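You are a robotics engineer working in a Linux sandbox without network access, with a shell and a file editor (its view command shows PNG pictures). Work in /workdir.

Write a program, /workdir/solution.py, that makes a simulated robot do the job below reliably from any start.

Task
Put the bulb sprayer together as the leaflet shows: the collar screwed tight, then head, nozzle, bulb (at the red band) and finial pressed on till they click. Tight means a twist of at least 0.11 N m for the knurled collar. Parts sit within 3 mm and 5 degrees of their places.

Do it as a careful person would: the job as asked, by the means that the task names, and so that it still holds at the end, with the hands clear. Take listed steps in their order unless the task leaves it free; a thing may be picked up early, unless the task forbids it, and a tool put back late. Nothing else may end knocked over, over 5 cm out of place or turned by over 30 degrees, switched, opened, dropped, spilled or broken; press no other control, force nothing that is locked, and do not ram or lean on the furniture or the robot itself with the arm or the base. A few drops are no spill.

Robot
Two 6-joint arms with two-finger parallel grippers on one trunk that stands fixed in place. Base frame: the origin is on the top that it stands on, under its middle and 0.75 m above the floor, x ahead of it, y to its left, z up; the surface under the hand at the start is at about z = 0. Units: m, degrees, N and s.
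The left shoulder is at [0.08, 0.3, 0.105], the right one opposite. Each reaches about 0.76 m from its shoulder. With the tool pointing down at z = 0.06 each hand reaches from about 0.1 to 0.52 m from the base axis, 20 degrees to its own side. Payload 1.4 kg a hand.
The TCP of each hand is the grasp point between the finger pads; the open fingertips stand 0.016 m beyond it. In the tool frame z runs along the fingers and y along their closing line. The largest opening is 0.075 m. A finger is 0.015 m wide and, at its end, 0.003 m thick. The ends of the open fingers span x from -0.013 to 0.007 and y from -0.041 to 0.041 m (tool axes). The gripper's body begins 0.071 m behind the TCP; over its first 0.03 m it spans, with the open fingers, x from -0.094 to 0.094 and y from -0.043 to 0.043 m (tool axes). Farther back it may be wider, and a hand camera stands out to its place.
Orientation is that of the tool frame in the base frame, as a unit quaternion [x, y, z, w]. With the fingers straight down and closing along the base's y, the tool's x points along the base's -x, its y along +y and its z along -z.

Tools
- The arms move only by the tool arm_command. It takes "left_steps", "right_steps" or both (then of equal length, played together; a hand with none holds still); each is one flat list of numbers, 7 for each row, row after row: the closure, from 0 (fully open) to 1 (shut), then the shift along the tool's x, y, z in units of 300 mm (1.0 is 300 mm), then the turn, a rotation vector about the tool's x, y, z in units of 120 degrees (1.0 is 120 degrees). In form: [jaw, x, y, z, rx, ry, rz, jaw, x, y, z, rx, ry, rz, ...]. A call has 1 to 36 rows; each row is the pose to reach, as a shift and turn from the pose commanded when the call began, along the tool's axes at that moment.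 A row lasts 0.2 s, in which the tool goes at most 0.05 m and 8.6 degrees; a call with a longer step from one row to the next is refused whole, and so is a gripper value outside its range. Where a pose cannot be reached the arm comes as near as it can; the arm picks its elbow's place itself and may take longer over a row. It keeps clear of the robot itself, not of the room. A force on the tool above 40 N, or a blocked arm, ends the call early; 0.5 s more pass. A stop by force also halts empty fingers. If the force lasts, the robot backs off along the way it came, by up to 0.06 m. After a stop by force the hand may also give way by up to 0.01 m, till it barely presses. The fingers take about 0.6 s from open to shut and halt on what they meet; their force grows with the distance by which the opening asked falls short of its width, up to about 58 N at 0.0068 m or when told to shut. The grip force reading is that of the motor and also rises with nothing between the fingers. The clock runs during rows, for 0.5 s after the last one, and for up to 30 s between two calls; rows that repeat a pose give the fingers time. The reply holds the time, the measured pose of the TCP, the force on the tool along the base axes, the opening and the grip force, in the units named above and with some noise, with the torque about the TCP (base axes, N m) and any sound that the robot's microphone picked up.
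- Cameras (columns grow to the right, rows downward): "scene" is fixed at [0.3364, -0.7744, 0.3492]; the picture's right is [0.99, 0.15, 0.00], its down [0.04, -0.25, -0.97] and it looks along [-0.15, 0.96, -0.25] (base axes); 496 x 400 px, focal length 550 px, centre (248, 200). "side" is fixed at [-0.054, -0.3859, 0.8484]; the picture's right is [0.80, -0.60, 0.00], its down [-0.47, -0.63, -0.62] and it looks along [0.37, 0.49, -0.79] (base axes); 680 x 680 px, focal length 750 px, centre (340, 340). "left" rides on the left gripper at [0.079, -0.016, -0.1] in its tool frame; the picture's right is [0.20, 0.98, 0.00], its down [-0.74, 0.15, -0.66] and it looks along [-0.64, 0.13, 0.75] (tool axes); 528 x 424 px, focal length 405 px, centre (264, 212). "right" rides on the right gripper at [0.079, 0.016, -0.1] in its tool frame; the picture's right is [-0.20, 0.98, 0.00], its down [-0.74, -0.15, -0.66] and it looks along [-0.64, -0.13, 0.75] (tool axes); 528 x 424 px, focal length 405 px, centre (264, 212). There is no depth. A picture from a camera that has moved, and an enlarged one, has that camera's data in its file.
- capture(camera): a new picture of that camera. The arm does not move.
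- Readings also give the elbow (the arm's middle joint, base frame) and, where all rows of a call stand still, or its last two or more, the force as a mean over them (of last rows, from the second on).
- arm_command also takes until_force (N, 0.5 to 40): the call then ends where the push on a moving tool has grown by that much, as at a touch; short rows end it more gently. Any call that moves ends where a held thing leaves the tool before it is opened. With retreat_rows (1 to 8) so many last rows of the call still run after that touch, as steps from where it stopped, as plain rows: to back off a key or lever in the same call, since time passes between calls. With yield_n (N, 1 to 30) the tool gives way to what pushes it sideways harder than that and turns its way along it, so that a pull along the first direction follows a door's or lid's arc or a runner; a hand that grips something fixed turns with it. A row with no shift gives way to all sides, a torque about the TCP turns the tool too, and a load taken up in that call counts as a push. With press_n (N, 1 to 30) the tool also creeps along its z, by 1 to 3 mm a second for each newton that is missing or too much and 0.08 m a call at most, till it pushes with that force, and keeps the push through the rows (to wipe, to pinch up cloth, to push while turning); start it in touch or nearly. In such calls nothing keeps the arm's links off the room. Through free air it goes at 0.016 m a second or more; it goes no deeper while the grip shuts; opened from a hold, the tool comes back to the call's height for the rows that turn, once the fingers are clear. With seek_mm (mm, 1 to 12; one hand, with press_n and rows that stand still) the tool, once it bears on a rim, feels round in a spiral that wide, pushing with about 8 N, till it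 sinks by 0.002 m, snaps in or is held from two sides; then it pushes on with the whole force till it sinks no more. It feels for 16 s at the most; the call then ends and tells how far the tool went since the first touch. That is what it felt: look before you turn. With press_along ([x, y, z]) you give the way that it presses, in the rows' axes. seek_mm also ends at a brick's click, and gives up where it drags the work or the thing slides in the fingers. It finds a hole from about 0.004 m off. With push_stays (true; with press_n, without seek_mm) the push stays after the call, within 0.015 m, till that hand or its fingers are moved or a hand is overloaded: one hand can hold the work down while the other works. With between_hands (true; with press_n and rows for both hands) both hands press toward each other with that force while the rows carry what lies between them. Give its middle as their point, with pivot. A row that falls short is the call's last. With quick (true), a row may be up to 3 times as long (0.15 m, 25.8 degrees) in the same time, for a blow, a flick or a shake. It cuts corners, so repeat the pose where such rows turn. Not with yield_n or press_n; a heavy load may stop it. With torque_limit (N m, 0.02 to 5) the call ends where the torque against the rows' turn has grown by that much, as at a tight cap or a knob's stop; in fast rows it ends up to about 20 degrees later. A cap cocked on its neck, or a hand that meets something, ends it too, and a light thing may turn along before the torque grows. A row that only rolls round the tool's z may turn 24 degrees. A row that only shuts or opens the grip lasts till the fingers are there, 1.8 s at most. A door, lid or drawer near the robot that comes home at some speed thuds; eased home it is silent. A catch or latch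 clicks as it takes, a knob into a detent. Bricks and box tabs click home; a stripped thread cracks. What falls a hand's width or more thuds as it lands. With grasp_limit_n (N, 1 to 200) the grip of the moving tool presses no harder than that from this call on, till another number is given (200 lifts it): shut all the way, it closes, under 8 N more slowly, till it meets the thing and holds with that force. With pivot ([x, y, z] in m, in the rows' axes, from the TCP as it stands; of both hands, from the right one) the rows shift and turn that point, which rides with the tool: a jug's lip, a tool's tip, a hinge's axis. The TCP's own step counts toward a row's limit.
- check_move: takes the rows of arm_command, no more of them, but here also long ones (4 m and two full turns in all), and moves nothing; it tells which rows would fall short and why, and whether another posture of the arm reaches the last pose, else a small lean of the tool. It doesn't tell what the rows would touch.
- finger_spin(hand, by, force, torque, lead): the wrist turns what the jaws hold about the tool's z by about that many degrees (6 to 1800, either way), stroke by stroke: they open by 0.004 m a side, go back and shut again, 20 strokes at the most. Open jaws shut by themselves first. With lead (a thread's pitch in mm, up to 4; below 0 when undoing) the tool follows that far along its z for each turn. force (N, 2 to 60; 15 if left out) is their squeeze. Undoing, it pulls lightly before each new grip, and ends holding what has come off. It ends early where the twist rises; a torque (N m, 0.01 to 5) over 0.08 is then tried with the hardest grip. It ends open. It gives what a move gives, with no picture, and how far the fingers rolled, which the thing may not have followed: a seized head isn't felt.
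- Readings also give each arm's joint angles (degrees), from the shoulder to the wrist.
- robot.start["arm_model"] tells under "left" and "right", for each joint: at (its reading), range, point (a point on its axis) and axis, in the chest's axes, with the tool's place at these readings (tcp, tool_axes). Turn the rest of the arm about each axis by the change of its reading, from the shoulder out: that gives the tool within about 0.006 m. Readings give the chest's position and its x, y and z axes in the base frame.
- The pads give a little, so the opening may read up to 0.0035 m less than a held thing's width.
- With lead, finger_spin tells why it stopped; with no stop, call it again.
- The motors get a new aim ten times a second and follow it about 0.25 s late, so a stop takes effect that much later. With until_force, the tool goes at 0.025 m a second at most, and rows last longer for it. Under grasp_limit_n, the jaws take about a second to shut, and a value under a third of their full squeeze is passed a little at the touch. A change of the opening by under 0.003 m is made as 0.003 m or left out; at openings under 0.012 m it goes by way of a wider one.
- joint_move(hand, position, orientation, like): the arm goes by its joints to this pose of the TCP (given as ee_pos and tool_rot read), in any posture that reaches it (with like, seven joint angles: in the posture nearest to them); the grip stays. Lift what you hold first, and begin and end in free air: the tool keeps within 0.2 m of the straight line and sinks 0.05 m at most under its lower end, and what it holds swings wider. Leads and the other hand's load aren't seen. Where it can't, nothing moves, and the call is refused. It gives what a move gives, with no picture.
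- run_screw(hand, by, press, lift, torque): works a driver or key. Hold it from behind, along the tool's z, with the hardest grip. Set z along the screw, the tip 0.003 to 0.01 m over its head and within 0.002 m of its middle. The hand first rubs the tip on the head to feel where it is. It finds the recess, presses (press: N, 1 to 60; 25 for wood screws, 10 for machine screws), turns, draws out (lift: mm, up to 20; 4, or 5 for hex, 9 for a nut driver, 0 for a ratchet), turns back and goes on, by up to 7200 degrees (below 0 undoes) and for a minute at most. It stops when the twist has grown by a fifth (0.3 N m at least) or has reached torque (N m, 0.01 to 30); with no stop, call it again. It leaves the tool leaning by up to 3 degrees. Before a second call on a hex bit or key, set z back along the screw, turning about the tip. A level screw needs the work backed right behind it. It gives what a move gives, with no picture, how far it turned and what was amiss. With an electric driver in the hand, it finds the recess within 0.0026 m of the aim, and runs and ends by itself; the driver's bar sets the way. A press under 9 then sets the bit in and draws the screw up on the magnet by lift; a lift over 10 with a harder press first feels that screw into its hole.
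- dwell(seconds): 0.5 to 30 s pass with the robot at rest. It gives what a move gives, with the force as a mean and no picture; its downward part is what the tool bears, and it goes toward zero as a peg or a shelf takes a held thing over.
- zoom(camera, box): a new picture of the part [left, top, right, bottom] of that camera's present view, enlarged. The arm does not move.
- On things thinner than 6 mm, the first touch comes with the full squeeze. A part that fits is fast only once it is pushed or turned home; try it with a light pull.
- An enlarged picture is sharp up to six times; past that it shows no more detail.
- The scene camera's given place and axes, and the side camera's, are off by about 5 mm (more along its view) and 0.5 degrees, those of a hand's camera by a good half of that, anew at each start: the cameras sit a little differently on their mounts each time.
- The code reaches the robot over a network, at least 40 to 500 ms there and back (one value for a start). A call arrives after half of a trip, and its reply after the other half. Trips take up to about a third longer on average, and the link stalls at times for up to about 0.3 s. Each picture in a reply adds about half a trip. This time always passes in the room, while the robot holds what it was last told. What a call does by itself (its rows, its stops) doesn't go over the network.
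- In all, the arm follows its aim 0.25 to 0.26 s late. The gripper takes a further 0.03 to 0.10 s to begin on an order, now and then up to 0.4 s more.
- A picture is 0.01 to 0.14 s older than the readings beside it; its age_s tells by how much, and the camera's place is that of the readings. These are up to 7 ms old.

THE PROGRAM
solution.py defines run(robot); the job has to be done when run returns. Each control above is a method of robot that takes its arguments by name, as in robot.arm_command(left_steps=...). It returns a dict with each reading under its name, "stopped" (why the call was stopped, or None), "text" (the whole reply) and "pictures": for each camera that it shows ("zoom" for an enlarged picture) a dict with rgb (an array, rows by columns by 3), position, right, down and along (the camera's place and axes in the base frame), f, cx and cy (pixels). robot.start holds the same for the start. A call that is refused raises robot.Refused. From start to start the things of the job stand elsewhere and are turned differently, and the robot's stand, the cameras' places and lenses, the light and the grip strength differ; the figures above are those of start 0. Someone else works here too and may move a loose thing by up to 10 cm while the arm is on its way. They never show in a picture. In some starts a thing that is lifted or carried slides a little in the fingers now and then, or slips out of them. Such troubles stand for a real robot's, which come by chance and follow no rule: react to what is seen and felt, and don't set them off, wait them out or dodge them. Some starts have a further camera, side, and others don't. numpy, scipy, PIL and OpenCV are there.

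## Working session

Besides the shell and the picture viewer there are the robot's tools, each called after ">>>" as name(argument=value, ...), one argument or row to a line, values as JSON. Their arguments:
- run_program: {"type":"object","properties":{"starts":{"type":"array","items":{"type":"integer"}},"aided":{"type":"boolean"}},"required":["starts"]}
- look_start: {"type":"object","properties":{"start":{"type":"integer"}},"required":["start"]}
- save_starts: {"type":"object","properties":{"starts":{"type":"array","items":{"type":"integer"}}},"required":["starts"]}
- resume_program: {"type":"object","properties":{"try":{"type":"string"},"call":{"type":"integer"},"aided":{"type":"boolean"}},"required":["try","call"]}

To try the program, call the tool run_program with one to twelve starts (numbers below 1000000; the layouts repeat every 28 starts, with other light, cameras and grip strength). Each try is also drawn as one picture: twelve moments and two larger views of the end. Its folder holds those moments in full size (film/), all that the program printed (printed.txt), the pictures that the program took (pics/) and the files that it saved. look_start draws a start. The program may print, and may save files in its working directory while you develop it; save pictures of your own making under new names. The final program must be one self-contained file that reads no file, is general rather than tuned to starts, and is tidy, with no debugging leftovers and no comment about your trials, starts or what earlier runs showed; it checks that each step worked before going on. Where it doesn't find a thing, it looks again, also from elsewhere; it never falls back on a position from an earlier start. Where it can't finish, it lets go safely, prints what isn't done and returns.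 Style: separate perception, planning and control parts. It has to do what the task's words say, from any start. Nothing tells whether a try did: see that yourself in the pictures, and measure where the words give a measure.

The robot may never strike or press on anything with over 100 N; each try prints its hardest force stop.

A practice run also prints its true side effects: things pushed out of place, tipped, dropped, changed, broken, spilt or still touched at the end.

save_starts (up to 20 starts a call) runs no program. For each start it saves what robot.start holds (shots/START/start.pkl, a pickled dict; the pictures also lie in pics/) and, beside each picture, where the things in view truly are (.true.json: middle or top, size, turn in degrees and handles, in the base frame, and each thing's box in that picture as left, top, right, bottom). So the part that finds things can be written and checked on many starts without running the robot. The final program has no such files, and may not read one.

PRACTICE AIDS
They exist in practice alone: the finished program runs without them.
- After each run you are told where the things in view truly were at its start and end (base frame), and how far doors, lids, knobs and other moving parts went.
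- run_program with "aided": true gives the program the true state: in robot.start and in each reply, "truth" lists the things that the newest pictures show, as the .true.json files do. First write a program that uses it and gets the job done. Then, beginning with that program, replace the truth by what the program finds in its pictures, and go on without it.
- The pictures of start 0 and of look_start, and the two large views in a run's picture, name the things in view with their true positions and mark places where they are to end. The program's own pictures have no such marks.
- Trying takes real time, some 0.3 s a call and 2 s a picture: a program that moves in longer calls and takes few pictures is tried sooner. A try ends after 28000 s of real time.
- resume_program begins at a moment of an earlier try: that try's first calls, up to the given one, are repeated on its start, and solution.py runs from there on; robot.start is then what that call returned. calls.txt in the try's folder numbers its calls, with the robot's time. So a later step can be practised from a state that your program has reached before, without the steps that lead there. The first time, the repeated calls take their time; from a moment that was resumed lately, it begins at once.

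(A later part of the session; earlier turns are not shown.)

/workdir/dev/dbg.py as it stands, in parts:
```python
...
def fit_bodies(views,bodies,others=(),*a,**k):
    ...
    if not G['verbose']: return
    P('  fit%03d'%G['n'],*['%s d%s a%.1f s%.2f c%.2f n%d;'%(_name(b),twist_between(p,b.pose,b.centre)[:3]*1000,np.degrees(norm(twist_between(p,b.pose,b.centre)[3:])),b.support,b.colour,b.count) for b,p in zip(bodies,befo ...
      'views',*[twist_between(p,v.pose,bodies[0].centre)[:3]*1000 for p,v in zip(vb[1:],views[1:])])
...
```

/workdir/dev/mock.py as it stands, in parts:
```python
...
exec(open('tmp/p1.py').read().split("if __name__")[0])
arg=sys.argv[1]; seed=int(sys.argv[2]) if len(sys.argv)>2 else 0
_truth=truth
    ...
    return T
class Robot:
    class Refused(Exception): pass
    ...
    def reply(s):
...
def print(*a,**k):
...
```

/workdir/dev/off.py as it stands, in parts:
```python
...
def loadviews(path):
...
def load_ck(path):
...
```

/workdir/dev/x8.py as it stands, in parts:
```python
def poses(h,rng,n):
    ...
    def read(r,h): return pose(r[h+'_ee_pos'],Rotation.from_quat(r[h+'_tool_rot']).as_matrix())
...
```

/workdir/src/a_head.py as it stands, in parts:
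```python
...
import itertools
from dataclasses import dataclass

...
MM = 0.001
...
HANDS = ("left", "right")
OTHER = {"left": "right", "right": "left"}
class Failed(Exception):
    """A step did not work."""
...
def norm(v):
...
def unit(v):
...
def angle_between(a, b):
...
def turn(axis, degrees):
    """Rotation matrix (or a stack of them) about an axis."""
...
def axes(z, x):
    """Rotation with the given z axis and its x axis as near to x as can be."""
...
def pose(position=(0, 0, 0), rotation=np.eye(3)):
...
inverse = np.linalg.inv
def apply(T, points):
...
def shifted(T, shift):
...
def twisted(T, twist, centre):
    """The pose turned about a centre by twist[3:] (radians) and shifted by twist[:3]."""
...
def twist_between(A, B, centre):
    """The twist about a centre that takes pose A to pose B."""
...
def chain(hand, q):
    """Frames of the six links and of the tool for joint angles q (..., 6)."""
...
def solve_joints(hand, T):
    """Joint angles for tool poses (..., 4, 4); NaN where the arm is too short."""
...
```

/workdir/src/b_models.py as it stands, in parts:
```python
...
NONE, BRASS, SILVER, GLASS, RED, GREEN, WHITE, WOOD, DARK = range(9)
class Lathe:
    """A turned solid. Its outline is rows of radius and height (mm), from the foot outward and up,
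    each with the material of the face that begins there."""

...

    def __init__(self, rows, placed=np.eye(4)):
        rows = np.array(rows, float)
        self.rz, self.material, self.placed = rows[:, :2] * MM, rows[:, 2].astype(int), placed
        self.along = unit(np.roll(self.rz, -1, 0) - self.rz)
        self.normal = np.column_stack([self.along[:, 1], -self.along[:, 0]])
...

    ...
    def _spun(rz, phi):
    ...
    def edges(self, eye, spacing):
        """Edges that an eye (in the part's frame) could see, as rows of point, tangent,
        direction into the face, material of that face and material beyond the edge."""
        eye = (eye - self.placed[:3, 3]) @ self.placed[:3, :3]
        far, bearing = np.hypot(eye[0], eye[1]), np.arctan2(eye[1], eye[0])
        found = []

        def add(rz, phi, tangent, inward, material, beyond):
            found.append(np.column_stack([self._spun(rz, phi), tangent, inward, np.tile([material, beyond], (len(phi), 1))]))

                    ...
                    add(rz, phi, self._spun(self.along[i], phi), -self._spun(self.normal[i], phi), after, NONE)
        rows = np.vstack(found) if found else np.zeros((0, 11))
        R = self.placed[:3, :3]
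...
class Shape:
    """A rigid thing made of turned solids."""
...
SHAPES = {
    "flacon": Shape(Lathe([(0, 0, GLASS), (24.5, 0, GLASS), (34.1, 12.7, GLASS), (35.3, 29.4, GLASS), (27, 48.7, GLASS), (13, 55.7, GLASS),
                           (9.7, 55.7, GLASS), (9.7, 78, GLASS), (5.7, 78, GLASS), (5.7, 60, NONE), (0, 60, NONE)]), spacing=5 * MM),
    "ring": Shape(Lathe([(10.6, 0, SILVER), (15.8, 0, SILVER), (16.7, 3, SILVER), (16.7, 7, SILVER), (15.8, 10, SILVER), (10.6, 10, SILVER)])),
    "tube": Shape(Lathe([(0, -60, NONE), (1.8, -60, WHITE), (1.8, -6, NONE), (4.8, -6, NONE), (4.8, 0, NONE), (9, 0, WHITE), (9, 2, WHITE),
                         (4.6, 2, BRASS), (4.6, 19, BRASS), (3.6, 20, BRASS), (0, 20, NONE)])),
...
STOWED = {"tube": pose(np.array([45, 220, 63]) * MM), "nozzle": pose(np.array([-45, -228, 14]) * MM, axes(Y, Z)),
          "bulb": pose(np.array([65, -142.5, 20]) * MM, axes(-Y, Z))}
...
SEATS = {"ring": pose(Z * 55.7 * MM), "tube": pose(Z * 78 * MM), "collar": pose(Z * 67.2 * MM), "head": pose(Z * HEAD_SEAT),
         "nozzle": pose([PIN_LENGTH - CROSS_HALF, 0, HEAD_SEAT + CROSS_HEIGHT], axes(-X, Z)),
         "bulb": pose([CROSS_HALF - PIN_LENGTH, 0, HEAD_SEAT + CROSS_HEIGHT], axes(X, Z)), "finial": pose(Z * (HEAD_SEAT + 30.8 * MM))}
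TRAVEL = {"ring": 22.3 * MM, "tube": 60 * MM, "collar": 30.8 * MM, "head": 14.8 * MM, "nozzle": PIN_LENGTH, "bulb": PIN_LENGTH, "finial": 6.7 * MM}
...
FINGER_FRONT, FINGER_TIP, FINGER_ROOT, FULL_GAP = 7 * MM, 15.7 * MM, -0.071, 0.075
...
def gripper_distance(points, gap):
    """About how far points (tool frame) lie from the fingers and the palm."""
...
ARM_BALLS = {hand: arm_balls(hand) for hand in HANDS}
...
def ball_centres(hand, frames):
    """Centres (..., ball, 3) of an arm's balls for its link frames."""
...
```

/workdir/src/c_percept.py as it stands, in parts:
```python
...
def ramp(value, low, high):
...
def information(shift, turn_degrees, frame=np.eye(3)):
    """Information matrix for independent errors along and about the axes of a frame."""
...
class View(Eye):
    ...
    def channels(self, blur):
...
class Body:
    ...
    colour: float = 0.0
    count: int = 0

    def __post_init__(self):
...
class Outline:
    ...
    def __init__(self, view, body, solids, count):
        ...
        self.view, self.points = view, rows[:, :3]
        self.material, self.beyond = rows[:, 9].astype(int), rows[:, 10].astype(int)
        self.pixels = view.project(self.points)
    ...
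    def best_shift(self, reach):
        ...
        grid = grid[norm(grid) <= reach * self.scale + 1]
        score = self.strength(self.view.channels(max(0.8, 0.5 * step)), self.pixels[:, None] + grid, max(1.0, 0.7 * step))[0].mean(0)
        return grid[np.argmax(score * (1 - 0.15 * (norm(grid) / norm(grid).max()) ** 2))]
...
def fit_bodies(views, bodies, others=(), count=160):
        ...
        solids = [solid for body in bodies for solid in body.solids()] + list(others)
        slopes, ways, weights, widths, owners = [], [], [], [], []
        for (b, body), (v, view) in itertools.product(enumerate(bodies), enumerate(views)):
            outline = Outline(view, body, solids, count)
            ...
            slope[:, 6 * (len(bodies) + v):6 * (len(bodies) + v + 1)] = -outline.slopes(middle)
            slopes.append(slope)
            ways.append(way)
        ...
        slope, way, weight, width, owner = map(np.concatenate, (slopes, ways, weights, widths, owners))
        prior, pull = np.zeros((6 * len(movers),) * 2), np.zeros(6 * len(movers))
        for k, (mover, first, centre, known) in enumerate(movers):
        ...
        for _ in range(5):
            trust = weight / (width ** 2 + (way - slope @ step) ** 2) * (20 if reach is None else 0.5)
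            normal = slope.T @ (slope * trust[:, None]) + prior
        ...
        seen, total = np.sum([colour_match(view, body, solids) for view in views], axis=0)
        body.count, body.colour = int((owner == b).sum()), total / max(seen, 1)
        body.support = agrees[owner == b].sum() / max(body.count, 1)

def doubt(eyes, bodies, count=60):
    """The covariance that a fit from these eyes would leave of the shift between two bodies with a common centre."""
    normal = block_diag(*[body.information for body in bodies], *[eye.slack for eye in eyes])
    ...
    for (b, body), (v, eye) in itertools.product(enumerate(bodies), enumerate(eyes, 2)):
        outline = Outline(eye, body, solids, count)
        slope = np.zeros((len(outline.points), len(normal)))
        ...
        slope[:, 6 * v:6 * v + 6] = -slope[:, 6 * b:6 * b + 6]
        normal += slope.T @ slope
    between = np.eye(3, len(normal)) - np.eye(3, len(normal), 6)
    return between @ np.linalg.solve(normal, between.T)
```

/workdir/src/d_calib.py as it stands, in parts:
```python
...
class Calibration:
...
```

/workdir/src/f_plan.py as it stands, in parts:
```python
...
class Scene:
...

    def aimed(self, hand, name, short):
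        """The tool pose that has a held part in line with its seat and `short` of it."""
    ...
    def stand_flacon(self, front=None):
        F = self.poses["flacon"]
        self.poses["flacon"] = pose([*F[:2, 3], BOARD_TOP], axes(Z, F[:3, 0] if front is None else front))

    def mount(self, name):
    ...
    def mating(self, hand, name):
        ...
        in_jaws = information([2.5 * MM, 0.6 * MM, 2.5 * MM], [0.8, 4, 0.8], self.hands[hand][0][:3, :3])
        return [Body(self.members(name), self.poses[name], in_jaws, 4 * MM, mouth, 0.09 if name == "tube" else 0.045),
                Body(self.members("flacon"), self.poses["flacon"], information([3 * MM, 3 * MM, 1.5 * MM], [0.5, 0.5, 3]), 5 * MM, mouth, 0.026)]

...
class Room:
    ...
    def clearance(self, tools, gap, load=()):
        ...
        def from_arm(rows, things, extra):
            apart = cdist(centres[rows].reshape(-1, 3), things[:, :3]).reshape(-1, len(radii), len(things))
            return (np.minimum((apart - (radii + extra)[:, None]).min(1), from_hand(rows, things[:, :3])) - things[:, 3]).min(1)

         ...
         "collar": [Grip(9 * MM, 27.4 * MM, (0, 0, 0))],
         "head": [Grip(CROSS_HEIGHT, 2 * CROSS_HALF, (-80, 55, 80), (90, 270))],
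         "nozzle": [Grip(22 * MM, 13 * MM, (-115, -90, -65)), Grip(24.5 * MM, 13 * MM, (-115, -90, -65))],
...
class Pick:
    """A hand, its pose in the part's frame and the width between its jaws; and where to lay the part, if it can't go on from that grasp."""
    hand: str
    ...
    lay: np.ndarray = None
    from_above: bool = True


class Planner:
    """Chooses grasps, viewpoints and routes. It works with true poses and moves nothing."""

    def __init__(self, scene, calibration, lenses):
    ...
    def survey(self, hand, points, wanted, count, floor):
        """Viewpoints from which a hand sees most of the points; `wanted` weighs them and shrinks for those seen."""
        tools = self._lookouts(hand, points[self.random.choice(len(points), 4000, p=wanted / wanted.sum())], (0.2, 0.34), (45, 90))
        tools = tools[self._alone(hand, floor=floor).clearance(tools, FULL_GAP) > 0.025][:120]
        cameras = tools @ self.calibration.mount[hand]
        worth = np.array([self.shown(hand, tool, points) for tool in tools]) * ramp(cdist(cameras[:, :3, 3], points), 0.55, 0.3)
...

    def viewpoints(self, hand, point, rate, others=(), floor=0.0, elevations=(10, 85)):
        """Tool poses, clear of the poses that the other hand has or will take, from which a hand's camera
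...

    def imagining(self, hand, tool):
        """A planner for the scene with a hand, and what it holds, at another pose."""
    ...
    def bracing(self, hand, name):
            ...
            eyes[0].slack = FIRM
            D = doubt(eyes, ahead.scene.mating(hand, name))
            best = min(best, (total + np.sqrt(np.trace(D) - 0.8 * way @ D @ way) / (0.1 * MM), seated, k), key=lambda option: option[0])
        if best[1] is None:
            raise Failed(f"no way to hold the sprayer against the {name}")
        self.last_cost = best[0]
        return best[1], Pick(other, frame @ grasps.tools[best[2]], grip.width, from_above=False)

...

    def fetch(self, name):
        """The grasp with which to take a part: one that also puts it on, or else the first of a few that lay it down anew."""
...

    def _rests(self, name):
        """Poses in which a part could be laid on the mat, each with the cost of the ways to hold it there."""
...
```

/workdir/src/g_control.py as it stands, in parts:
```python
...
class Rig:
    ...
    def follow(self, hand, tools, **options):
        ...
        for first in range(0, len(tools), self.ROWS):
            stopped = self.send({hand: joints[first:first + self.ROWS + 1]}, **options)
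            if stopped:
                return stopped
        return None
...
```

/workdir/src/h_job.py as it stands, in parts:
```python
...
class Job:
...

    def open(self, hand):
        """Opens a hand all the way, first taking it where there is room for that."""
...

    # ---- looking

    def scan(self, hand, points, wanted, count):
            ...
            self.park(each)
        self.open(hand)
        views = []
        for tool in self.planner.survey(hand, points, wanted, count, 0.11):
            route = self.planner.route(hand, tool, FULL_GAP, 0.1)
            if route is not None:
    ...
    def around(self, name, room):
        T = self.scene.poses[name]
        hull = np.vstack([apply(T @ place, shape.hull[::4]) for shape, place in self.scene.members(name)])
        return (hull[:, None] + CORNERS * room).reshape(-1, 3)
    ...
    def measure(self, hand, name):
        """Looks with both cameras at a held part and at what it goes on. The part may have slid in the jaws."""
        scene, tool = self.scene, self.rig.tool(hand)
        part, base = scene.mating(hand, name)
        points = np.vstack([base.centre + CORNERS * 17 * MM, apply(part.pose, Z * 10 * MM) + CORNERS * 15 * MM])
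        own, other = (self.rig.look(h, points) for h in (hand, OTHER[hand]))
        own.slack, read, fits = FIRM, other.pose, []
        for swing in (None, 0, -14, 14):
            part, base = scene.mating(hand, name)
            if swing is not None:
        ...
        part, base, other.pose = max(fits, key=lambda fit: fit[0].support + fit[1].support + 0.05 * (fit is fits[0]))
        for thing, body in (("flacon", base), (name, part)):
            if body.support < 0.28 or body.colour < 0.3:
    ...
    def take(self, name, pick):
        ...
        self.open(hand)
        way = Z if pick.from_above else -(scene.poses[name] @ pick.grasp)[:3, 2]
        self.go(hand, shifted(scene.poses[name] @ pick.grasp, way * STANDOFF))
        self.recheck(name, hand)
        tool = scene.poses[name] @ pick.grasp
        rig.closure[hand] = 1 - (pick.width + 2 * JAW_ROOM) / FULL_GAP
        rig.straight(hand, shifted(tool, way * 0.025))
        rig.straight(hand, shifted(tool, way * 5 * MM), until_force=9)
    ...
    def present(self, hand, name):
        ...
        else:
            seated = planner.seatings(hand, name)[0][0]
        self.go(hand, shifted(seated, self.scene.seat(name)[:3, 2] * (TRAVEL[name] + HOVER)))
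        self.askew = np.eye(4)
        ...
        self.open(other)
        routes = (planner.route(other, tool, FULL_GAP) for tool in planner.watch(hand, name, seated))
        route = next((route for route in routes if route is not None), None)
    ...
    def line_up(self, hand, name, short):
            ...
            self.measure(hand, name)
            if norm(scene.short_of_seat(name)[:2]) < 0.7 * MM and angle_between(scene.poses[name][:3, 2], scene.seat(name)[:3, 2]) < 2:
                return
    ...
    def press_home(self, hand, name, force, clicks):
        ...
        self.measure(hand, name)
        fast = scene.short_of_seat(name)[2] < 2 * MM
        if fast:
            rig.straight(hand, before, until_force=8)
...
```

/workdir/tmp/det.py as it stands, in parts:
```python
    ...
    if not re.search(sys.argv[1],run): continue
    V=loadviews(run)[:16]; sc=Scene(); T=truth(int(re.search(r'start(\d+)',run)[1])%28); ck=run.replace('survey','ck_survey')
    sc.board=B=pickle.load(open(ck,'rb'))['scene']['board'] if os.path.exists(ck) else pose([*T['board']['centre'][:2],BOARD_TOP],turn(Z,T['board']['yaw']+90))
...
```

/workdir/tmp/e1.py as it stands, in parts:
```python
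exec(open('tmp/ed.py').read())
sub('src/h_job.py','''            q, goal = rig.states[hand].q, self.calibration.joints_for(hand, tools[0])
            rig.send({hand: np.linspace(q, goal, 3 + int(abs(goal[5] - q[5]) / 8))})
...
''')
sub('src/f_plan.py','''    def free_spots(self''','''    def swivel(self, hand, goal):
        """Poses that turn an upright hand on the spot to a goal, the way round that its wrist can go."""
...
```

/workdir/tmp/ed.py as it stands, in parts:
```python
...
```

```bash
cd /workdir; cat > tmp/q.py <<'E'
exec(open('tmp/p1.py').read().split("if __name__")[0])
for s,n in ((15,'head'),(23,'finial'),(3,'head'),(16,'finial')):
    sc,pl=world(s); T=sc.poses[n]; print(s,n,apply(T,SHAPES[n].centre),'tilt',angle_between(T[:3,2],Z),'board',sc.board[:3,3],{k:v[:2,3].round(3) for k,v in sc.poses.items() if norm(v[:2,3]-T[:2,3])<0.09})
    g=pl.grasps(n); tools=T@g.tools
    level, steep = np.abs(tools[:, 2, 1]), -tools[:, 2, 2]
    print('  level min',level[steep>0.6].min())
    for h in HANDS:
        use=(level<0.14+level[steep>0.6].min())&(steep>0.55); m=pl.margin(h,tools[use]); c=pl._alone(h,skip=[n]).clearance(tools[use],g.width[0]+0.012)
        print('  ',h,use.sum(),(m>3).sum(),'best clear',c[m>3].max() if (m>3).any() else None,'margin',m.max(),np.isfinite(pl._at_rest(h,n,T)).sum())
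sc,pl=load_ck('tmp/mock3.pkl'); S,c=pl.seatings('right','ring'); print(np.column_stack([solve_joints('right',S)[:,[0,5]],c]).round(2)[:12])
E
timeout 100 python3 tmp/q.py; ls runs/029_start15*/ | head -20; timeout 200 python3 tmp/det.py '029_start(15|3|11|10)$|029_start(15|3|11|10)/'
```

```text
15 head [ 0.174  -0.05    0.0082] tilt 101.0 board [0.308 0.061 0.009] {'head': array([ 0.169, -0.032])}
  level min 2.1796502013230776e-16
   left 230 71 best clear -0.001896146345806038 margin 60.18726878292392 0
   right 230 120 best clear -0.0022290717632729995 margin 47.803825097413196 0
23 finial [0.195  0.276  0.0174] tilt 99.0 board [0.264 0.019 0.009] {'ring': array([0.191, 0.183]), 'finial': array([0.206, 0.269])}
  level min 2.193108673765071e-16
   left 230 150 best clear -0.005872573212931401 margin 33.393609626545555 0
   right 230 0 best clear None margin -99.0 0
3 head [ 0.125  -0.118   0.0082] tilt 101.0 board [0.263 0.05  0.009] {'head': array([ 0.134, -0.134])}
  level min 2.179650201323078e-16
   left 230 66 best clear -0.001951036029771619 margin 65.93571173736385 0
   right 230 161 best clear -0.00046388552370767167 margin 39.35872471202086 0
16 finial [0.184  0.229  0.0088] tilt 108.0 board [0.313 0.05  0.009] {'finial': array([0.193, 0.22 ])}
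  level min 2.1117696842213392e-16
   left 220 121 best clear -2.357058541814505e-05 margin 34.644106667282415 0
   right 220 62 best clear -2.357058541814505e-05 margin 40.46855300838711 0
[[  67.08  -93.76    1.15]
 [  53.39   92.55    1.15]
 [  67.05  -83.78    1.18]
 [  66.89 -103.94    1.24]
 [  53.55  102.72    1.25]
 [  66.83  -74.01    1.31]
 [  53.44   82.61    1.31]
 [  53.69   72.85    1.32]
 [  66.42  -64.42    1.34]
 [  54.12   63.28    1.35]
 [  65.85  -54.99    1.47]
 [  54.7    53.87    1.48]]
calls.txt
ck_survey.pkl
film
film.png
log.txt
pics
printed.txt
solution.py
survey.pkl
runs/029_start10/survey.pkl 0.4s
   flacon r0.74 [3. 1. 0.] tilt 0/0 0.7s 1
   head r0.76 [4. 1. 0.] tilt 101/101 0.7s 2
   collar r0.76 [-0.  3.  0.] tilt 0/0 0.5s 3
   finial r0.77 [-3. -1.  0.] tilt 99/99 0.3s 2
   ring r0.69 [ 5. -0.  1.] tilt 27/25 0.6s 3
runs/029_start11/survey.pkl 0.4s
   flacon r0.79 [ 1. -4.  0.] tilt 0/0 0.5s 1
   head r0.80 [ 1. -3. -0.] tilt 125/125 1.2s 3
   collar r0.75 [ 2. -3.  0.] tilt 0/0 0.5s 3
   finial r0.74 [ 3. -3.  0.] tilt 99/99 0.4s 2
   ring r0.73 [ 2. -3.  0.] tilt 0/0 0.6s 3
runs/029_start15/survey.pkl 0.3s
   flacon r0.74 [-5.  0.  0.] tilt 0/0 0.5s 1
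   head r0.76 [-4. -1.  0.] tilt 100/101 0.7s 2
   collar r0.75 [-7.  2.  0.] tilt 0/0 0.7s 4
   finial r0.70 [-6.  2.  0.] tilt 98/99 0.3s 2
   ring r0.67 [-7.  0.  0.] tilt 0/0 0.4s 2
runs/029_start3/survey.pkl 0.3s
   flacon r0.77 [10. -7.  0.] tilt 0/0 0.5s 1
   head r0.77 [ 4. -4.  0.] tilt 101/101 1.3s 4
   collar r0.77 [12. -8.  0.] tilt 0/0 0.5s 3
   finial r0.54 [15. -3.  0.] tilt 99/99 0.2s 2
   ring r0.71 [ 6. -6. -0.] tilt 0/0 0.4s 2
```

View /workdir/tmp/a.png

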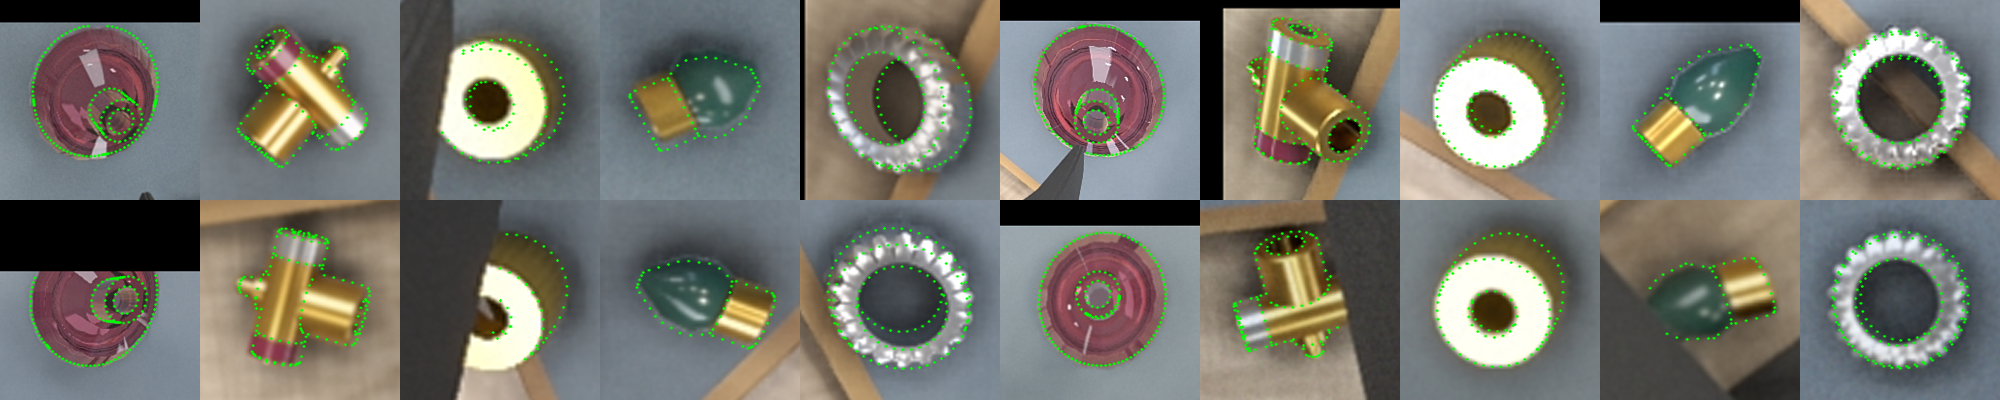

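```bash
cd /workdir; cat > tmp/e2.py <<'E'
exec(open('tmp/ed.py').read())
# ---- ragged edges
M='src/b_models.py'
sub(M,'''    each with the material of the face that begins there."""''','''    each with the material of the face that begins there. Beyond the radius `ragged` its edges are not crisp."""''')
sub(M,'''    def __init__(self, rows, placed=np.eye(4)):
        rows = np.array(rows, float)
        self.rz, self.material, self.placed = rows[:, :2] * MM, rows[:, 2].astype(int), placed
''','''    def __init__(self, rows, placed=np.eye(4), ragged=np.inf):
        rows = np.array(rows, float)
        self.rz, self.material, self.placed, self.ragged = rows[:, :2] * MM, rows[:, 2].astype(int), placed, ragged * MM
''')
sub(M,'''        direction into the face, material of that face and material beyond the edge."""''','''        direction into the face, material of that face, material beyond the edge and crispness."""''')
sub(M,'''            found.append(np.column_stack([self._spun(rz, phi), tangent, inward, np.tile([material, beyond], (len(phi), 1))]))''',
'''            crisp = 0.2 if np.ravel(rz)[0] > self.ragged else 1
            found.append(np.column_stack([self._spun(rz, phi), tangent, inward, np.tile([material, beyond, crisp], (len(phi), 1))]))''')
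sub(M,'np.zeros((0, 11))','np.zeros((0, 12))')
sub(M,'''    "ring": Shape(Lathe([(10.6, 0, SILVER), (15.8, 0, SILVER), (16.7, 3, SILVER), (16.7, 7, SILVER), (15.8, 10, SILVER), (10.6, 10, SILVER)])),''',
'''    "ring": Shape(Lathe([(10.6, 0, SILVER), (15.8, 0, SILVER), (16.7, 3, SILVER), (16.7, 7, SILVER), (15.8, 10, SILVER), (10.6, 10, SILVER)],
                        ragged=12)),''')
C='src/c_percept.py'
sub(C,'''        self.material, self.beyond = rows[:, 9].astype(int), rows[:, 10].astype(int)''','''        self.material, self.beyond, self.crisp = rows[:, 9].astype(int), rows[:, 10].astype(int), rows[:, 11]''')
sub(C,'''        score = self.strength(self.view.channels(max(0.8, 0.5 * step)), self.pixels[:, None] + grid, max(1.0, 0.7 * step))[0].mean(0)''',
'''        score = self.crisp @ self.strength(self.view.channels(max(0.8, 0.5 * step)), self.pixels[:, None] + grid, max(1.0, 0.7 * step))[0]''')
sub(C,'''        slopes, ways, weights, widths, owners = [], [], [], [], []
''','''        found = []
''')
between(C,'''            slopes.append(slope)''','''        prior, pull =''','''            width = max(0.7, 0.35 * (reach or body.reach) * outline.scale)
            found.append((slope, way, weight, outline.crisp, np.full(len(way), width), np.full(len(way), b)))
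        if not found:
            return
        slope, way, weight, crisp, width, owner = map(np.concatenate, zip(*found))
''')
sub(C,'trust = weight / (width','trust = weight * crisp / (width')
between(C,'''        body.count, body.colour =''','''def doubt''','''        body.support, body.colour = crisp @ (agrees & (owner == b)) / max(crisp @ (owner == b), 1), total / max(seen, 1)


''')
sub(C,'''    count: int = 0
''','')
sub(C,'''        normal += slope.T @ slope''','''        normal += slope.T * outline.crisp @ slope''')
sub(C,'''def doubt(eyes''','''def fit_pair(views, bodies, others, hinge):
    """Fits a held part and the thing that it goes on, from several guesses. The part may have swung in the jaws about
    the hinge, the thing may have been pushed aside, and the second camera is only roughly known."""
    best, seconds = [None, None], [(0, views[1].pose)]

    def score(body, first):
        off = twist_between(first.pose, body.pose, first.centre)
        return body.support + 0.5 * body.colour - 5 * norm(off[:3]) - 0.2 * norm(off[3:])

    def attempt(*guesses):
        fitted = [replace(body, reach=reach) for body, reach in guesses]
        views[1].pose = max(seconds, key=lambda second: second[0])[1]
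        fit_bodies(views, fitted, others)
        seconds.append((sum(map(score, fitted, bodies)), views[1].pose))
        for k in (0, 1):
            best[k] = max(fitted[k], best[k] or fitted[k], key=lambda body: score(body, bodies[k]))
        return fitted

    part, base = bodies
    attempt((part, 4 * MM), (base, 5 * MM))
    attempt((part, 1 * MM), (base, 1 * MM))
    if best[1].support < 0.62:
        attempt((best[0], 1 * MM), (base, 13 * MM))
    for swing in (0, -14, 14, -30, 30):
        if best[0].support < 0.55:
            swung = twisted(part.pose, np.r_[0, 0, 0, hinge[:3, 1] * np.radians(swing)], hinge[:3, 3])
            attempt((replace(part, pose=swung, information=part.information / 4), 9 * MM), (best[1], 1 * MM))
    return attempt((best[0], 1 * MM), (best[1], 1 * MM))


def doubt(eyes''')
sub('src/a_head.py','import dataclass','import dataclass, replace')
J='src/h_job.py'
between(J,'''        scene, tool = self.scene, self.rig.tool(hand)
        part, base = scene.mating''','''        for thing, body in (("flacon", base)''','''        scene, tool = self.scene, self.rig.tool(hand)
        part, base = scene.mating(hand, name)
        points = np.vstack([base.centre + CORNERS * 17 * MM, apply(part.pose, Z * 10 * MM) + CORNERS * 15 * MM])
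        own, other = (self.rig.look(h, points) for h in (hand, OTHER[hand]))
        own.slack, read, other.pose = FIRM, other.pose, self.askew @ other.pose
        part, base = fit_pair([own, other], [part, base], scene.solids([name, "flacon"]), tool @ pose(Z * 9 * MM))
''')
F='src/f_plan.py'
sub(F,'''        return [Body(self.members(name), self.poses[name], in_jaws,''','''        F = self.poses["flacon"]
        F = F if self.holder("flacon") else pose(F[:3, 3], axes(Z, F[:3, 0]))
        return [Body(self.members(name), self.poses[name], in_jaws,''')
sub(F,'''Body(self.members("flacon"), self.poses["flacon"], information([3''','''Body(self.members("flacon"), F, information([3''')
# ---- strict pull test
sub(J,'''        fast = scene.short_of_seat(name)[2] < 2 * MM
''','''        fast = norm(scene.short_of_seat(name)) < 2 * MM and scene.slant(name) < 4
''')
sub(J,'''angle_between(scene.poses[name][:3, 2], scene.seat(name)[:3, 2]) < 2:''','''scene.slant(name) < 2:''')
sub(F,'''    def aimed(self''','''    def slant(self, name):
        return angle_between(self.poses[name][:3, 2], self.seat(name)[:3, 2])

    def aimed(self''')
# ---- opening only as far as there is room
between(J,'''    def open(self, hand):''','''    # ---- looking''','''    def open(self, hand, gap=FULL_GAP):
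        """Opens a hand, first taking it where there is room for that."""
        if abs(self.rig.gap(hand) - gap) > 3 * MM:
            if self.planner.room(hand).clearance(self.rig.tool(hand), gap)[0] < 3 * MM:
                self.park(hand)
            self.rig.jaws(hand, gap)

''')
sub(J,'''        self.open(hand)
        way = Z if pick.from_above else -(scene.poses[name] @ pick.grasp)[:3, 2]
        self.go(hand, shifted(scene.poses[name] @ pick.grasp, way * STANDOFF))
''','''        way = Z if pick.from_above else -(scene.poses[name] @ pick.grasp)[:3, 2]
        before = shifted(scene.poses[name] @ pick.grasp, way * STANDOFF)
        self.open(hand, FULL_GAP if self.planner.room(hand).clearance(before, FULL_GAP)[0] > 8 * MM else pick.width + 2 * JAW_ROOM)
        self.go(hand, before)
''')
# ---- falling short on the way is no stop
G='src/g_control.py'
sub(G,'''            stopped = self.send({hand: joints[first:first + self.ROWS + 1]}, **options)
            if stopped:
''','''            stopped = self.send({hand: joints[first:first + self.ROWS + 1]}, **options)
            if stopped and (self.reply["stopped"] or norm((self.tool(hand) - tools[:first + self.ROWS][-1])[:3, 3]) > 0.015):
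''')
# ---- second grip on the head
sub(F,'''(-80, 55, 80), (90, 270))],''','''(-80, 55, 80), (90, 270)), Grip(7 * MM, 18 * MM)],''')
# ---- survey with few viewpoints
between(F,'''        tools = self._lookouts(hand, points[self.random.choice''','''        cameras = tools @''','''        targets = points[self.random.choice(len(points), 4000, p=wanted / wanted.sum())]
        for distances, elevations in (((0.2, 0.34), (45, 90)), ((0.24, 0.45), (25, 90))):
            tools = self._lookouts(hand, targets, distances, elevations)
            tools = tools[self._alone(hand, floor=floor).clearance(tools, FULL_GAP) > 0.025][:120] if len(tools) else tools
            if len(tools) >= 8 * count:
                break
        if len(tools) < count:
            return []
''')
# ---- viewpoints and seatings chosen together
between(F,'''    def viewpoints(self''','''    def imagining''','''    def viewpoints(self, hand, point, rate, others, count):
        """Tool poses, clear of the poses that the other hand will take, from which a hand's camera has a
        point in its picture. They are the best by `rate` (of the view's direction) and by nearness."""
        tools = self._lookouts(hand, np.tile(point, (6000, 1)), (0.15, 0.36), (10, 55))
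        tools = tools[solve_joints(hand, tools)[:, 0] < 68]
        rays = point - (tools @ self.calibration.mount[hand])[:, :3, 3]
        swing = np.abs(solve_joints(hand, tools) - solve_joints(hand, self.scene.hands[hand][0])).max(1)
        tools = tools[np.argsort(-rate(unit(rays)) * (1 - 0.6 * norm(rays) - swing / 1500))]
        rooms, found = [Room(self.scene, hand, other) for other in others], []
        for first in range(0, len(tools), 150):
            some = tools[first:first + 150]
            for room in rooms:
                some = some[room.clearance(some, FULL_GAP) > 0.022] if len(some) else some
            found += list(some)
            if len(found) >= count:
                break
        return found[:count]

    def watching(self, hand, name):
        """A seating for a held part, and poses from which the other hand's camera best helps to line it up."""
        seat, gap, options, tried = self.scene.seat(name), self.scene.hands[hand][1] + 2 * JAW_ROOM, [], []
        for seated, cost in zip(*self.seatings(hand, name)):
            if len(options) == 3 or options and cost > min(option[0] for option in options):
                break
            if any(angle_between(seated[:3, 1], T[:3, 1]) < 35 for T in tried):
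                continue
            tried.append(seated)
            near, hover = (shifted(seated, seat[:3, 2] * (TRAVEL[name] + way)) for way in (2 * MM, HOVER))
            ahead = self.imagining(hand, near)
            bodies, own = ahead.scene.mating(hand, name), ahead.eye(hand, near)
            own.slack = FIRM
            ray = unit(bodies[0].centre - own.pose[:3, 3])
            tools = self.viewpoints(OTHER[hand], bodies[0].centre, lambda rays: ramp(norm(np.cross(rays, ray)), -0.1, 0.6),
                                    [(hover, gap), (seated, gap)], 40)
            doubts = np.array([doubt([own, ahead.eye(OTHER[hand], tool)], bodies, seat[:3, 2]) for tool in tools])
            if tools:
                options.append((cost + doubts.min() / (0.1 * MM), seated, [tools[k] for k in np.argsort(doubts)[:5]]))
        if not options:
            raise Failed(f"the {OTHER[hand]} hand has no view of the {name}'s seat")
        return min(options, key=lambda option: option[0])[1:]

''')
sub(C,'''def doubt(eyes, bodies, count=60):
    """The covariance that a fit from these eyes would leave of the shift between two bodies with a common centre."""''',
'''def doubt(eyes, bodies, axis):
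    """The error that a fit from these eyes would leave in the shift between two bodies with a common centre, chiefly across an axis."""''')
sub(C,'Outline(eye, body, solids, count)','Outline(eye, body, solids, 60)')
sub(C,'''    return between @ np.linalg.solve(normal, between.T)''','''    spread = between @ np.linalg.solve(normal, between.T)
    return np.sqrt(np.trace(spread) - 0.8 * axis @ spread @ axis)''')
sub(F,'''            D = doubt(eyes, ahead.scene.mating(hand, name))
            best = min(best, (total + np.sqrt(np.trace(D) - 0.8 * way @ D @ way) / (0.1 * MM), seated, k), key=lambda option: option[0])''',
'''            best = min(best, (total + doubt(eyes, ahead.scene.mating(hand, name), way) / (0.1 * MM), seated, k), key=lambda option: option[0])''')
sub(F,'''        self.last_cost = best[0]
''','')
sub(J,'''            seated = planner.seatings(hand, name)[0][0]
''','''            seated, lookouts = planner.watching(hand, name)
''')
sub(J,'''for tool in planner.watch(hand, name, seated))''','''for tool in lookouts)''')
sub('dev/dbg.py',"c%.2f n%d;","c%.2f;"); sub('dev/dbg.py',"b.colour,b.count)","b.colour)")
E
python3 tmp/e2.py && grep -n "\.count\b" src/*.py; cat > tmp/q.py <<'E'
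exec(open('tmp/p1.py').read().split("if __name__")[0])
sc,pl=load_ck('tmp/mock23.pkl'); n='finial'; T=sc.poses[n]; g=pl.grasps(n); tools=T@g.tools; h='left'
print(T[:3,2],apply(inverse(sc.board),T[:3,3]))
level, steep = np.abs(tools[:, 2, 1]), -tools[:, 2, 2]
use=(level<0.14)&(steep>0.55); tools=tools[use]; m=pl.margin(h,tools)
links,_,radii=ARM_BALLS[h]
for t,mm in list(zip(tools,m))[::5]:
    if mm<3: continue
    cen=ball_centres(h,chain(h,solve_joints(h,t))); own=links<3
    d=gripper_distance(apply(inverse(t),cen[own]),0.029)-radii[own]; d2=norm(cen[own]-cen[-1])-radii[own]-radii[-1]
    print(solve_joints(h,t).round(),'%.1f'%(pl._alone(h,skip=[n]).clearance(t,0.029)[0]*1000),d.argmin(),'%.1f'%(d.min()*1000),d2.argmin(),'%.1f'%(d2.min()*1000))
sc,pl=load_ck('tmp/mock3.pkl'); t=time.time(); s,L=pl.watching('right','ring'); print(solve_joints('right',s),len(L),time.time()-t)
sc,pl=load_ck('tmp/mock15.pkl'); t=time.time(); p=pl.fetch('head'); print(desc(p,sc,'head'),p.width,time.time()-t)
E
timeout 200 python3 tmp/q.py
```

```text
[-0.8111  0.5636 -0.1564] [-0.0497  0.2516  0.0105]
[-41. -57. 165.  65.  67. 106.] -43.7 0 -43.7 1 103.0
[-52. -54. 167.  65.  61.  94.] -45.7 0 -45.7 1 93.5
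[-62. -48. 169.  64.  56.  81.] -45.7 0 -45.7 1 83.8
[-72. -40. 170.  62.  53.  69.] -45.2 0 -45.2 1 74.0
[-79. -29. 171.  59.  51.  58.] -41.3 0 -41.3 1 64.2
[-85. -16. 172.  54.  49.  49.] -36.1 0 -36.1 1 54.5
[-90.  -3. 171.  49.  48.  41.] -34.1 0 -31.1 1 44.9
[-43. -63. 167.  59.  38. -70.] -28.5 0 -0.6 0 -28.5
[-32. -65. 166.  55.  46. -57.] -33.0 0 6.3 0 -33.0
[-22. -64. 164.  52.  55. -48.] -34.8 1 8.9 0 -34.8
[-13. -61. 163.  50.  62. -41.] -33.7 1 11.1 0 -33.7
[ -6. -56. 161.  48.  68. -36.] -29.7 1 14.7 0 -29.7
[ -1. -50. 158.  48.  74. -32.] -23.8 1 19.5 1 -23.8
[  4. -45. 156.  48.  78. -29.] -30.2 1 25.2 1 -30.2
[  7. -39. 153.  48.  81. -26.] -33.8 1 31.7 1 -33.8
[ 10. -33. 151.  49.  84. -24.] -34.0 1 38.7 1 -34.0
[ 13. -27. 148.  51.  87. -22.] -30.6 1 46.0 1 -30.6
[ 15. -21. 145.  52.  89. -20.] -24.4 1 53.6 1 -24.4
[ 16. -15. 142.  54.  90. -18.] -16.3 1 61.2 1 -16.3
[ 18. -10. 139.  56.  92. -17.] -10.1 1 68.2 1 -6.9
[ 19.  -4. 136.  59.  93. -16.] -13.3 0 69.8 2 -2.0
[ 20.   1. 134.  61.  94. -14.] -14.9 0 69.2 2 -0.3
[ 21.   6. 131.  64.  95. -13.] -12.7 0 68.3 2 2.8
[ 21.  11. 128.  66.  96. -12.] -13.7 0 67.4 2 7.0
[ 22.  16. 125.  69.  97. -11.] -14.5 0 66.7 2 12.3
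[ 22.  21. 122.  72.  97. -10.] -20.6 0 66.0 2 18.2
[ 23.  26. 120.  75.  98.  -9.] -22.8 0 65.4 3 18.6
[ 23.  31. 117.  77.  98.  -8.] -28.8 0 64.9 3 19.4
[ 23.  35. 115.  80.  99.  -7.] -37.9 0 64.5 3 21.1
[ 24.  40. 112.  83.  99.  -6.] -46.5 0 64.2 3 23.6Traceback (most recent call last):
  File "/workdir/tmp/q.py", line 12, in <module>
    sc,pl=load_ck('tmp/mock3.pkl'); t=time.time(); s,L=pl.watching('right','ring'); print(solve_joints('right',s),len(L),time.time()-t)
                                                       ~~~~~~~~~~~^^^^^^^^^^^^^^^^
  File "/workdir/src/f_plan.py", line 379, in watching
    raise Failed(f"the {OTHER[hand]} hand has no view of the {name}'s seat")
Failed: the left hand has no view of the ring's seat
```

```bash
cd /workdir; cat > tmp/q.py <<'E'
exec(open('tmp/p1.py').read().split("if __name__")[0])
sc,pl=load_ck('tmp/mock3.pkl'); S,c=pl.seatings('right','ring'); seat=sc.seat('ring'); point=apply(seat,Z*0.022)
print(np.column_stack([solve_joints('right',S)[:,[0,5]],c]).round(1).tolist())
tools=pl._lookouts('left',np.tile(point,(6000,1)),(0.15,0.36),(10,55)); print(len(tools)); tools=tools[solve_joints('left',tools)[:,0]<68]; print(len(tools))
a=Room(sc,'left').clearance(tools,FULL_GAP); print((a>0.022).sum())
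for k in range(0,len(S),3):
    b=Room(sc,'left',(S[k],0.045)).clearance(tools,FULL_GAP); print(solve_joints('right',S[k])[5].round(),(b>0.022).sum(),(b>0.012).sum(),(b>0.005).sum())
print({k:v[:3,3] for k,v in sc.poses.items()},sc.board[:3,3])
import re
for run in sorted(glob.glob('runs/029*/survey.pkl')):
    V=loadviews(run)[:16]; sc=Scene(); T=truth(int(re.search(r'start(\d+)',run)[1])%28); sc.board=B=pickle.load(open(run.replace('survey','ck_survey'),'rb'))['scene']['board']
    sc.poses.update({name: B @ t for name, t in STOWED.items()}); F=Finder(V,B); o=[]
    for n in ['flacon','head','collar','finial','ring']:
        r,P=F.find(n,sc.members(n),sc.solids())
        if P is None: continue
        sc.poses[n]=P
        if n in('head','finial') or n=='ring': o.append('%s r%.2f t%d/%d az%d x%d yaw%d'%(n,r,angle_between(P[:3,2],Z),T[n]['tilt'],np.degrees(np.arctan2(P[1,2],P[0,2])),np.degrees(np.arctan2(P[1,0],P[0,0])),T[n]['yaw']))
    print(run[5:17],*o,sep=' | ')
E
timeout 300 python3 tmp/q.py
```

```text
[[67.1, -93.8, 1.1], [53.4, 92.6, 1.1], [67.1, -83.8, 1.2], [66.9, -103.9, 1.2], [53.6, 102.7, 1.2], [66.8, -74.0, 1.3], [53.4, 82.6, 1.3], [53.7, 72.9, 1.3], [66.4, -64.4, 1.3], [54.1, 63.3, 1.3], [65.8, -55.0, 1.5], [54.7, 53.9, 1.5], [65.1, -45.7, 1.6], [55.4, 44.6, 1.6], [64.3, -36.5, 1.6], [56.3, 35.4, 1.6], [63.4, -27.4, 1.7], [57.2, 26.4, 1.7], [60.3, -0.5, 1.8], [62.4, -18.4, 1.9], [58.2, 17.4, 1.9], [61.4, -9.5, 1.9], [59.2, 8.4, 1.9], [53.9, 113.1, 2.5], [66.5, -114.4, 3.1]]
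776
466
0
-94.0 0 0 0
-104.0 0 0 0
83.0 0 0 0
63.0 0 0 0
-46.0 0 0 0
35.0 0 0 0
-1.0 0 0 0
-9.0 0 0 0
-114.0 0 0 0
{'tube': array([0.308, 0.27 , 0.072]), 'nozzle': array([ 0.218, -0.178,  0.023]), 'bulb': array([ 0.328 , -0.0925,  0.029 ]), 'flacon': array([0.243, 0.02 , 0.009]), 'ring': array([0.2424, 0.0204, 0.095 ]), 'collar': array([0.319, 0.196, 0.009]), 'head': array([ 0.1341, -0.134 ,  0.0117]), 'finial': array([0.1118, 0.2957, 0.0105])} [0.263 0.05  0.009]
029_start10/ | head r0.76 t101/101 az80 x170 yaw169 | finial r0.77 t99/99 az3 x93 yaw62 | ring r0.74 t26/25 az-176 x-97 yaw-66
029_start11/ | head r0.80 t125/125 az-176 x-80 yaw-80 | finial r0.74 t99/99 az167 x-102 yaw109 | ring r0.79 t0/0 az-86 x0 yaw53
029_start15/ | head r0.76 t100/101 az72 x163 yaw161 | finial r0.70 t98/99 az-71 x18 yaw-73 | ring r0.74 t0/0 az82 x0 yaw19
029_start16/ | head r0.82 t100/101 az-79 x9 yaw10 | finial r0.74 t111/108 az-156 x-65 yaw126 | ring r0.70 t22/21 az88 x162 yaw143
029_start22/ | head r0.80 t128/130 az-164 x-83 yaw-82 | finial r0.71 t99/99 az123 x-146 yaw64 | ring r0.27 t90/0 az147 x-122 yaw111
029_start3/s | head r0.77 t101/101 az-170 x-80 yaw-79 | finial r0.54 t99/99 az68 x158 yaw-169 | ring r0.75 t0/0 az-58 x0 yaw25
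029_start5/s | head r0.81 t100/101 az179 x-90 yaw-93 | finial r0.72 t99/99 az9 x99 yaw7 | ring r0.70 t0/0 az54 x0 yaw71
029_start9/s | head r0.78 t100/101 az157 x-111 yaw-112 | finial r0.75 t99/99 az-79 x10 yaw-80 | ring r0.74 t0/0 az15 x0 yaw-101
```

```bash
cd /workdir; cat > tmp/e3.py <<'E'
exec(open('tmp/ed.py').read())
F='src/f_plan.py'; J='src/h_job.py'
sub(F,'''            return (np.minimum((apart - (radii + extra)[:, None]).min(1),''','''            return (np.minimum((apart - (radii + extra)[:, None])[:, links > 0].min(1),''')
sub(F,'''    """A hand, its pose in the part's frame and the width between its jaws; and where to lay the part, if it can't go on from that grasp."""''',
'''    """A hand, its pose in the part's frame and the width between its jaws; where to lay the part, if it can't go on
    from that grasp; and by how much the jaws will turn the part on the table as they close."""''')
sub(F,'''    from_above: bool = True
''','''    from_above: bool = True
    skew: float = 0.0

    def settled(self, T):
        return twisted(T, np.r_[0, 0, 0, Z * np.radians(self.skew)], apply(T, Z * self.grasp[2, 3]))
''')
between(F,'''    def fetch(self, name):''','''    def _rests''','''    def _takes(self, name):
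        """For each hand, the cost of each way to take a part. Where there is no room to take it square on, it is taken askew."""
        T = self.scene.poses[name]
        for skew in (0, 20, -20, 35, -35, 50, -50):
            settled = twisted(T, np.r_[0, 0, 0, Z * np.radians(skew)], apply(T, Z * GRIPS[name][0].height))
            takes = {hand: self._at_rest(hand, name, settled) for hand in HANDS}
            if min(costs.min() for costs in takes.values()) < np.inf:
                return takes, skew
        raise Failed(f"no way to take the {name}")

    def fetch(self, name):
        """The grasp with which to take a part: one that also puts it on, or else the first of a few that lay it down anew."""
        grasps, (takes, skew) = self.grasps(name), self._takes(name)
        ahead = {hand: self._on_seat(hand, name) + grasps.cost for hand in HANDS}
        lays, rests, best = dict.fromkeys(HANDS, np.full(len(grasps.kind), -1)), None, (np.inf, None)
        for regrasps in range(4):
            for hand in HANDS:
                k = np.argmin(takes[hand] + ahead[hand])
                if takes[hand][k] + ahead[hand][k] < best[0]:
                    best = takes[hand][k] + ahead[hand][k], (hand, k, lays[hand][k])
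            if best[0] < REGRASP_COST * (regrasps + 2):
                break
            rests = rests or self._rests(name)
            onward = np.array([min((costs[hand] + ahead[hand]).min() for hand in HANDS) for _, costs in rests]) + REGRASP_COST
            for hand in HANDS:
                table = np.array([grasps.by_kind(costs[hand]) for _, costs in rests]) + onward[:, None] + grasps.cost
                lays[hand], ahead[hand] = np.where(table.min(0) < ahead[hand], table.argmin(0), lays[hand]), np.minimum(table.min(0), ahead[hand])
        if best[1] is None:
            raise Failed(f"no way to bring the {name} to its seat")
        hand, k, lay = best[1]
        return Pick(hand, grasps.tools[k], grasps.width[k], rests[lay][0] if lay >= 0 else None, skew=skew)

''')
sub(F,'''    def settled(self, T):
        return twisted(T, np.r_[0, 0, 0, Z * np.radians(self.skew)], apply(T, Z * self.grasp[2, 3]))
''','')
sub(F,'''    skew: float = 0.0

''','''    skew: float = 0.0
''')
sub(F,'''            settled = twisted(T, np.r_[0, 0, 0, Z * np.radians(skew)], apply(T, Z * GRIPS[name][0].height))
            takes = {hand: self._at_rest(hand, name, settled) for hand in HANDS}''','''            takes = {hand: self._at_rest(hand, name, self.scene.skewed(name, skew)) for hand in HANDS}''')
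sub(F,'''        T = self.scene.poses[name]
        for skew in''','''        for skew in''')
sub(F,'''    def aimed(self''','''    def skewed(self, name, degrees):
        """A part's pose after a turn on the table about the place where it is gripped."""
        T = self.poses[name]
        return twisted(T, np.r_[0, 0, 0, Z * np.radians(degrees)], apply(T, Z * GRIPS[name][0].height))

    def aimed(self''')
sub(J,'''        before = shifted(scene.poses[name] @ pick.grasp, way * STANDOFF)''','''        before = shifted(scene.skewed(name, pick.skew) @ pick.grasp, way * STANDOFF)''')
sub(J,'''        self.recheck(name, hand)
        tool = scene.poses[name] @ pick.grasp
''','''        self.recheck(name, hand)
        scene.poses[name] = scene.skewed(name, pick.skew)
        tool = scene.poses[name] @ pick.grasp
''')
E
python3 tmp/e3.py; grep -n "skew: float" -A4 src/f_plan.py; cat > tmp/p3.py <<'E'
exec(open('dev/mock.py').read().split("class Robot")[0].replace("arg=sys.argv[1]; seed=int(sys.argv[2]) if len(sys.argv)>2 else 0",""))
for s in map(int,sys.argv[1:]):
    out=[]; t0=time.time()
    for n in ('head','finial'):
      for seed in range(4):
        sc,pl=world(s,seed); spot=pl.free_spots('flacon',STATION,1,0.02)[0]; sc.poses['flacon']=pose(spot,turn(Z,195))
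        if n=='head':
            if seed>1: continue
            t=truth(s)['head']; R=turn(Z,t['yaw']+180*seed)@turn(X,t['tilt']); P=pose(np.array(t['centre'])-R@SHAPES[n].centre,R); sc.poses[n]=P
            if Room(sc,'left').ground(apply(P,SHAPES[n].hull)).min()<-0.0025: continue
        for m in SEATS:
            if m==n: break
            sc.poses.pop(m,None); sc.fitted.append(m)
        try: tk,skew=pl._takes(n); out.append('%s%s%d/%.1f'%(n[0],''.join(h[0] for h in HANDS if np.isfinite(tk[h]).any()),skew,min(c.min() for c in tk.values())))
        except Failed: out.append(n+'FAIL')
    print(s,*out,'%.0fs'%(time.time()-t0),flush=True)
E
(timeout 300 python3 tmp/p3.py $(seq 0 2 27) > tmp/o1 &  timeout 300 python3 tmp/p3.py $(seq 1 2 27) > tmp/o2; wait); sort -n tmp/o1 tmp/o2
```

```text
209:    skew: float = 0.0
210-
211-
212-class Planner:
213-    """Chooses grasps, viewpoints and routes. It works with true poses and moves nothing."""
0 hlr0/0.5 hlr0/0.5 fl0/0.6 fl0/0.6 fl0/0.6 fl20/0.6 2s
1 hlr0/0.5 hlr0/0.5 fl0/0.6 fl0/0.6 fl0/0.7 flr0/0.6 2s
2 hlr0/0.5 hlr0/0.5 fl0/0.5 fl0/0.5 fl0/0.5 fl0/0.5 2s
3 hlr0/0.7 hlr0/0.5 finialFAIL finialFAIL finialFAIL finialFAIL 2s
4 hlr0/0.7 hlr20/0.9 flr0/0.6 flr0/0.6 flr0/0.6 fl0/0.6 2s
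5 hlr0/0.5 hlr0/0.5 fl0/0.7 fl0/0.6 fl0/0.6 fl0/2.4 2s
6 hlr0/0.5 fl0/0.6 fl0/0.6 fl0/0.6 fl0/0.6 1s
7 hlr0/0.5 hlr0/0.5 fl0/0.6 flr0/0.6 fl0/0.6 fl0/0.7 2s
8 hr0/0.5 hr0/0.5 flr0/0.6 fl0/0.6 flr0/0.6 fl0/0.6 2s
9 hlr0/0.5 hlr0/0.5 fl0/0.8 flr0/0.6 flr0/0.6 fl0/0.9 2s
10 hlr0/0.5 hlr0/0.5 flr0/0.6 fl0/0.7 flr0/0.6 fl0/0.7 2s
11 hlr0/0.4 fl0/2.2 fl0/0.8 flr0/0.8 fl0/0.8 1s
12 hlr0/0.5 hlr0/0.5 flr0/0.6 flr0/0.6 fl0/0.6 fl0/0.6 2s
13 hlr0/0.5 hlr0/0.8 fl0/0.7 flr0/0.6 fl0/0.6 fl-20/0.6 2s
14 hlr0/0.5 hlr0/0.5 fl0/0.8 fl0/0.7 flr0/0.6 fl0/0.7 2s
15 hlr0/0.5 hlr0/1.1 fl0/0.6 fl0/0.6 fl0/0.6 fl0/0.6 2s
16 hlr0/0.5 hlr0/0.5 fr0/3.2 flr-35/2.2 fl0/0.9 fl20/1.2 2s
17 hlr0/0.5 hlr0/0.5 fl0/0.7 flr0/0.6 fl0/0.6 flr0/1.5 2s
18 hlr0/0.5 hlr0/0.5 flr0/0.8 fl0/0.8 fl20/0.9 flr0/0.7 2s
19 hr0/0.5 hr0/0.5 flr0/0.6 flr0/0.6 fl0/0.6 flr0/0.6 2s
20 hlr0/0.5 hlr0/0.5 fl0/0.6 fl0/0.6 fl0/0.6 fl0/0.6 2s
21 hlr0/0.5 hlr0/0.5 fl0/0.7 fl0/0.6 fl0/0.6 flr0/0.6 2s
22 hlr0/0.3 fl0/0.7 fl0/1.4 fl0/0.8 fl0/0.8 1s
23 hlr0/0.5 hlr0/0.5 fl-20/0.6 fl35/2.5 fl35/0.6 fl-20/0.6 2s
24 hlr0/0.5 hlr0/0.4 flr0/0.6 fl0/1.5 flr0/1.8 flr0/0.6 2s
25 hlr0/0.5 hlr0/0.5 fr0/1.2 flr0/0.7 flr0/0.6 flr0/0.6 2s
26 hlr0/1.6 hlr0/0.5 fl0/1.1 fl0/0.9 fl0/0.9 fl0/0.8 2s
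27 hlr0/0.5 hlr0/0.6 fl0/0.6 fl0/0.6 fl0/0.6 fl0/1.0 2s
```

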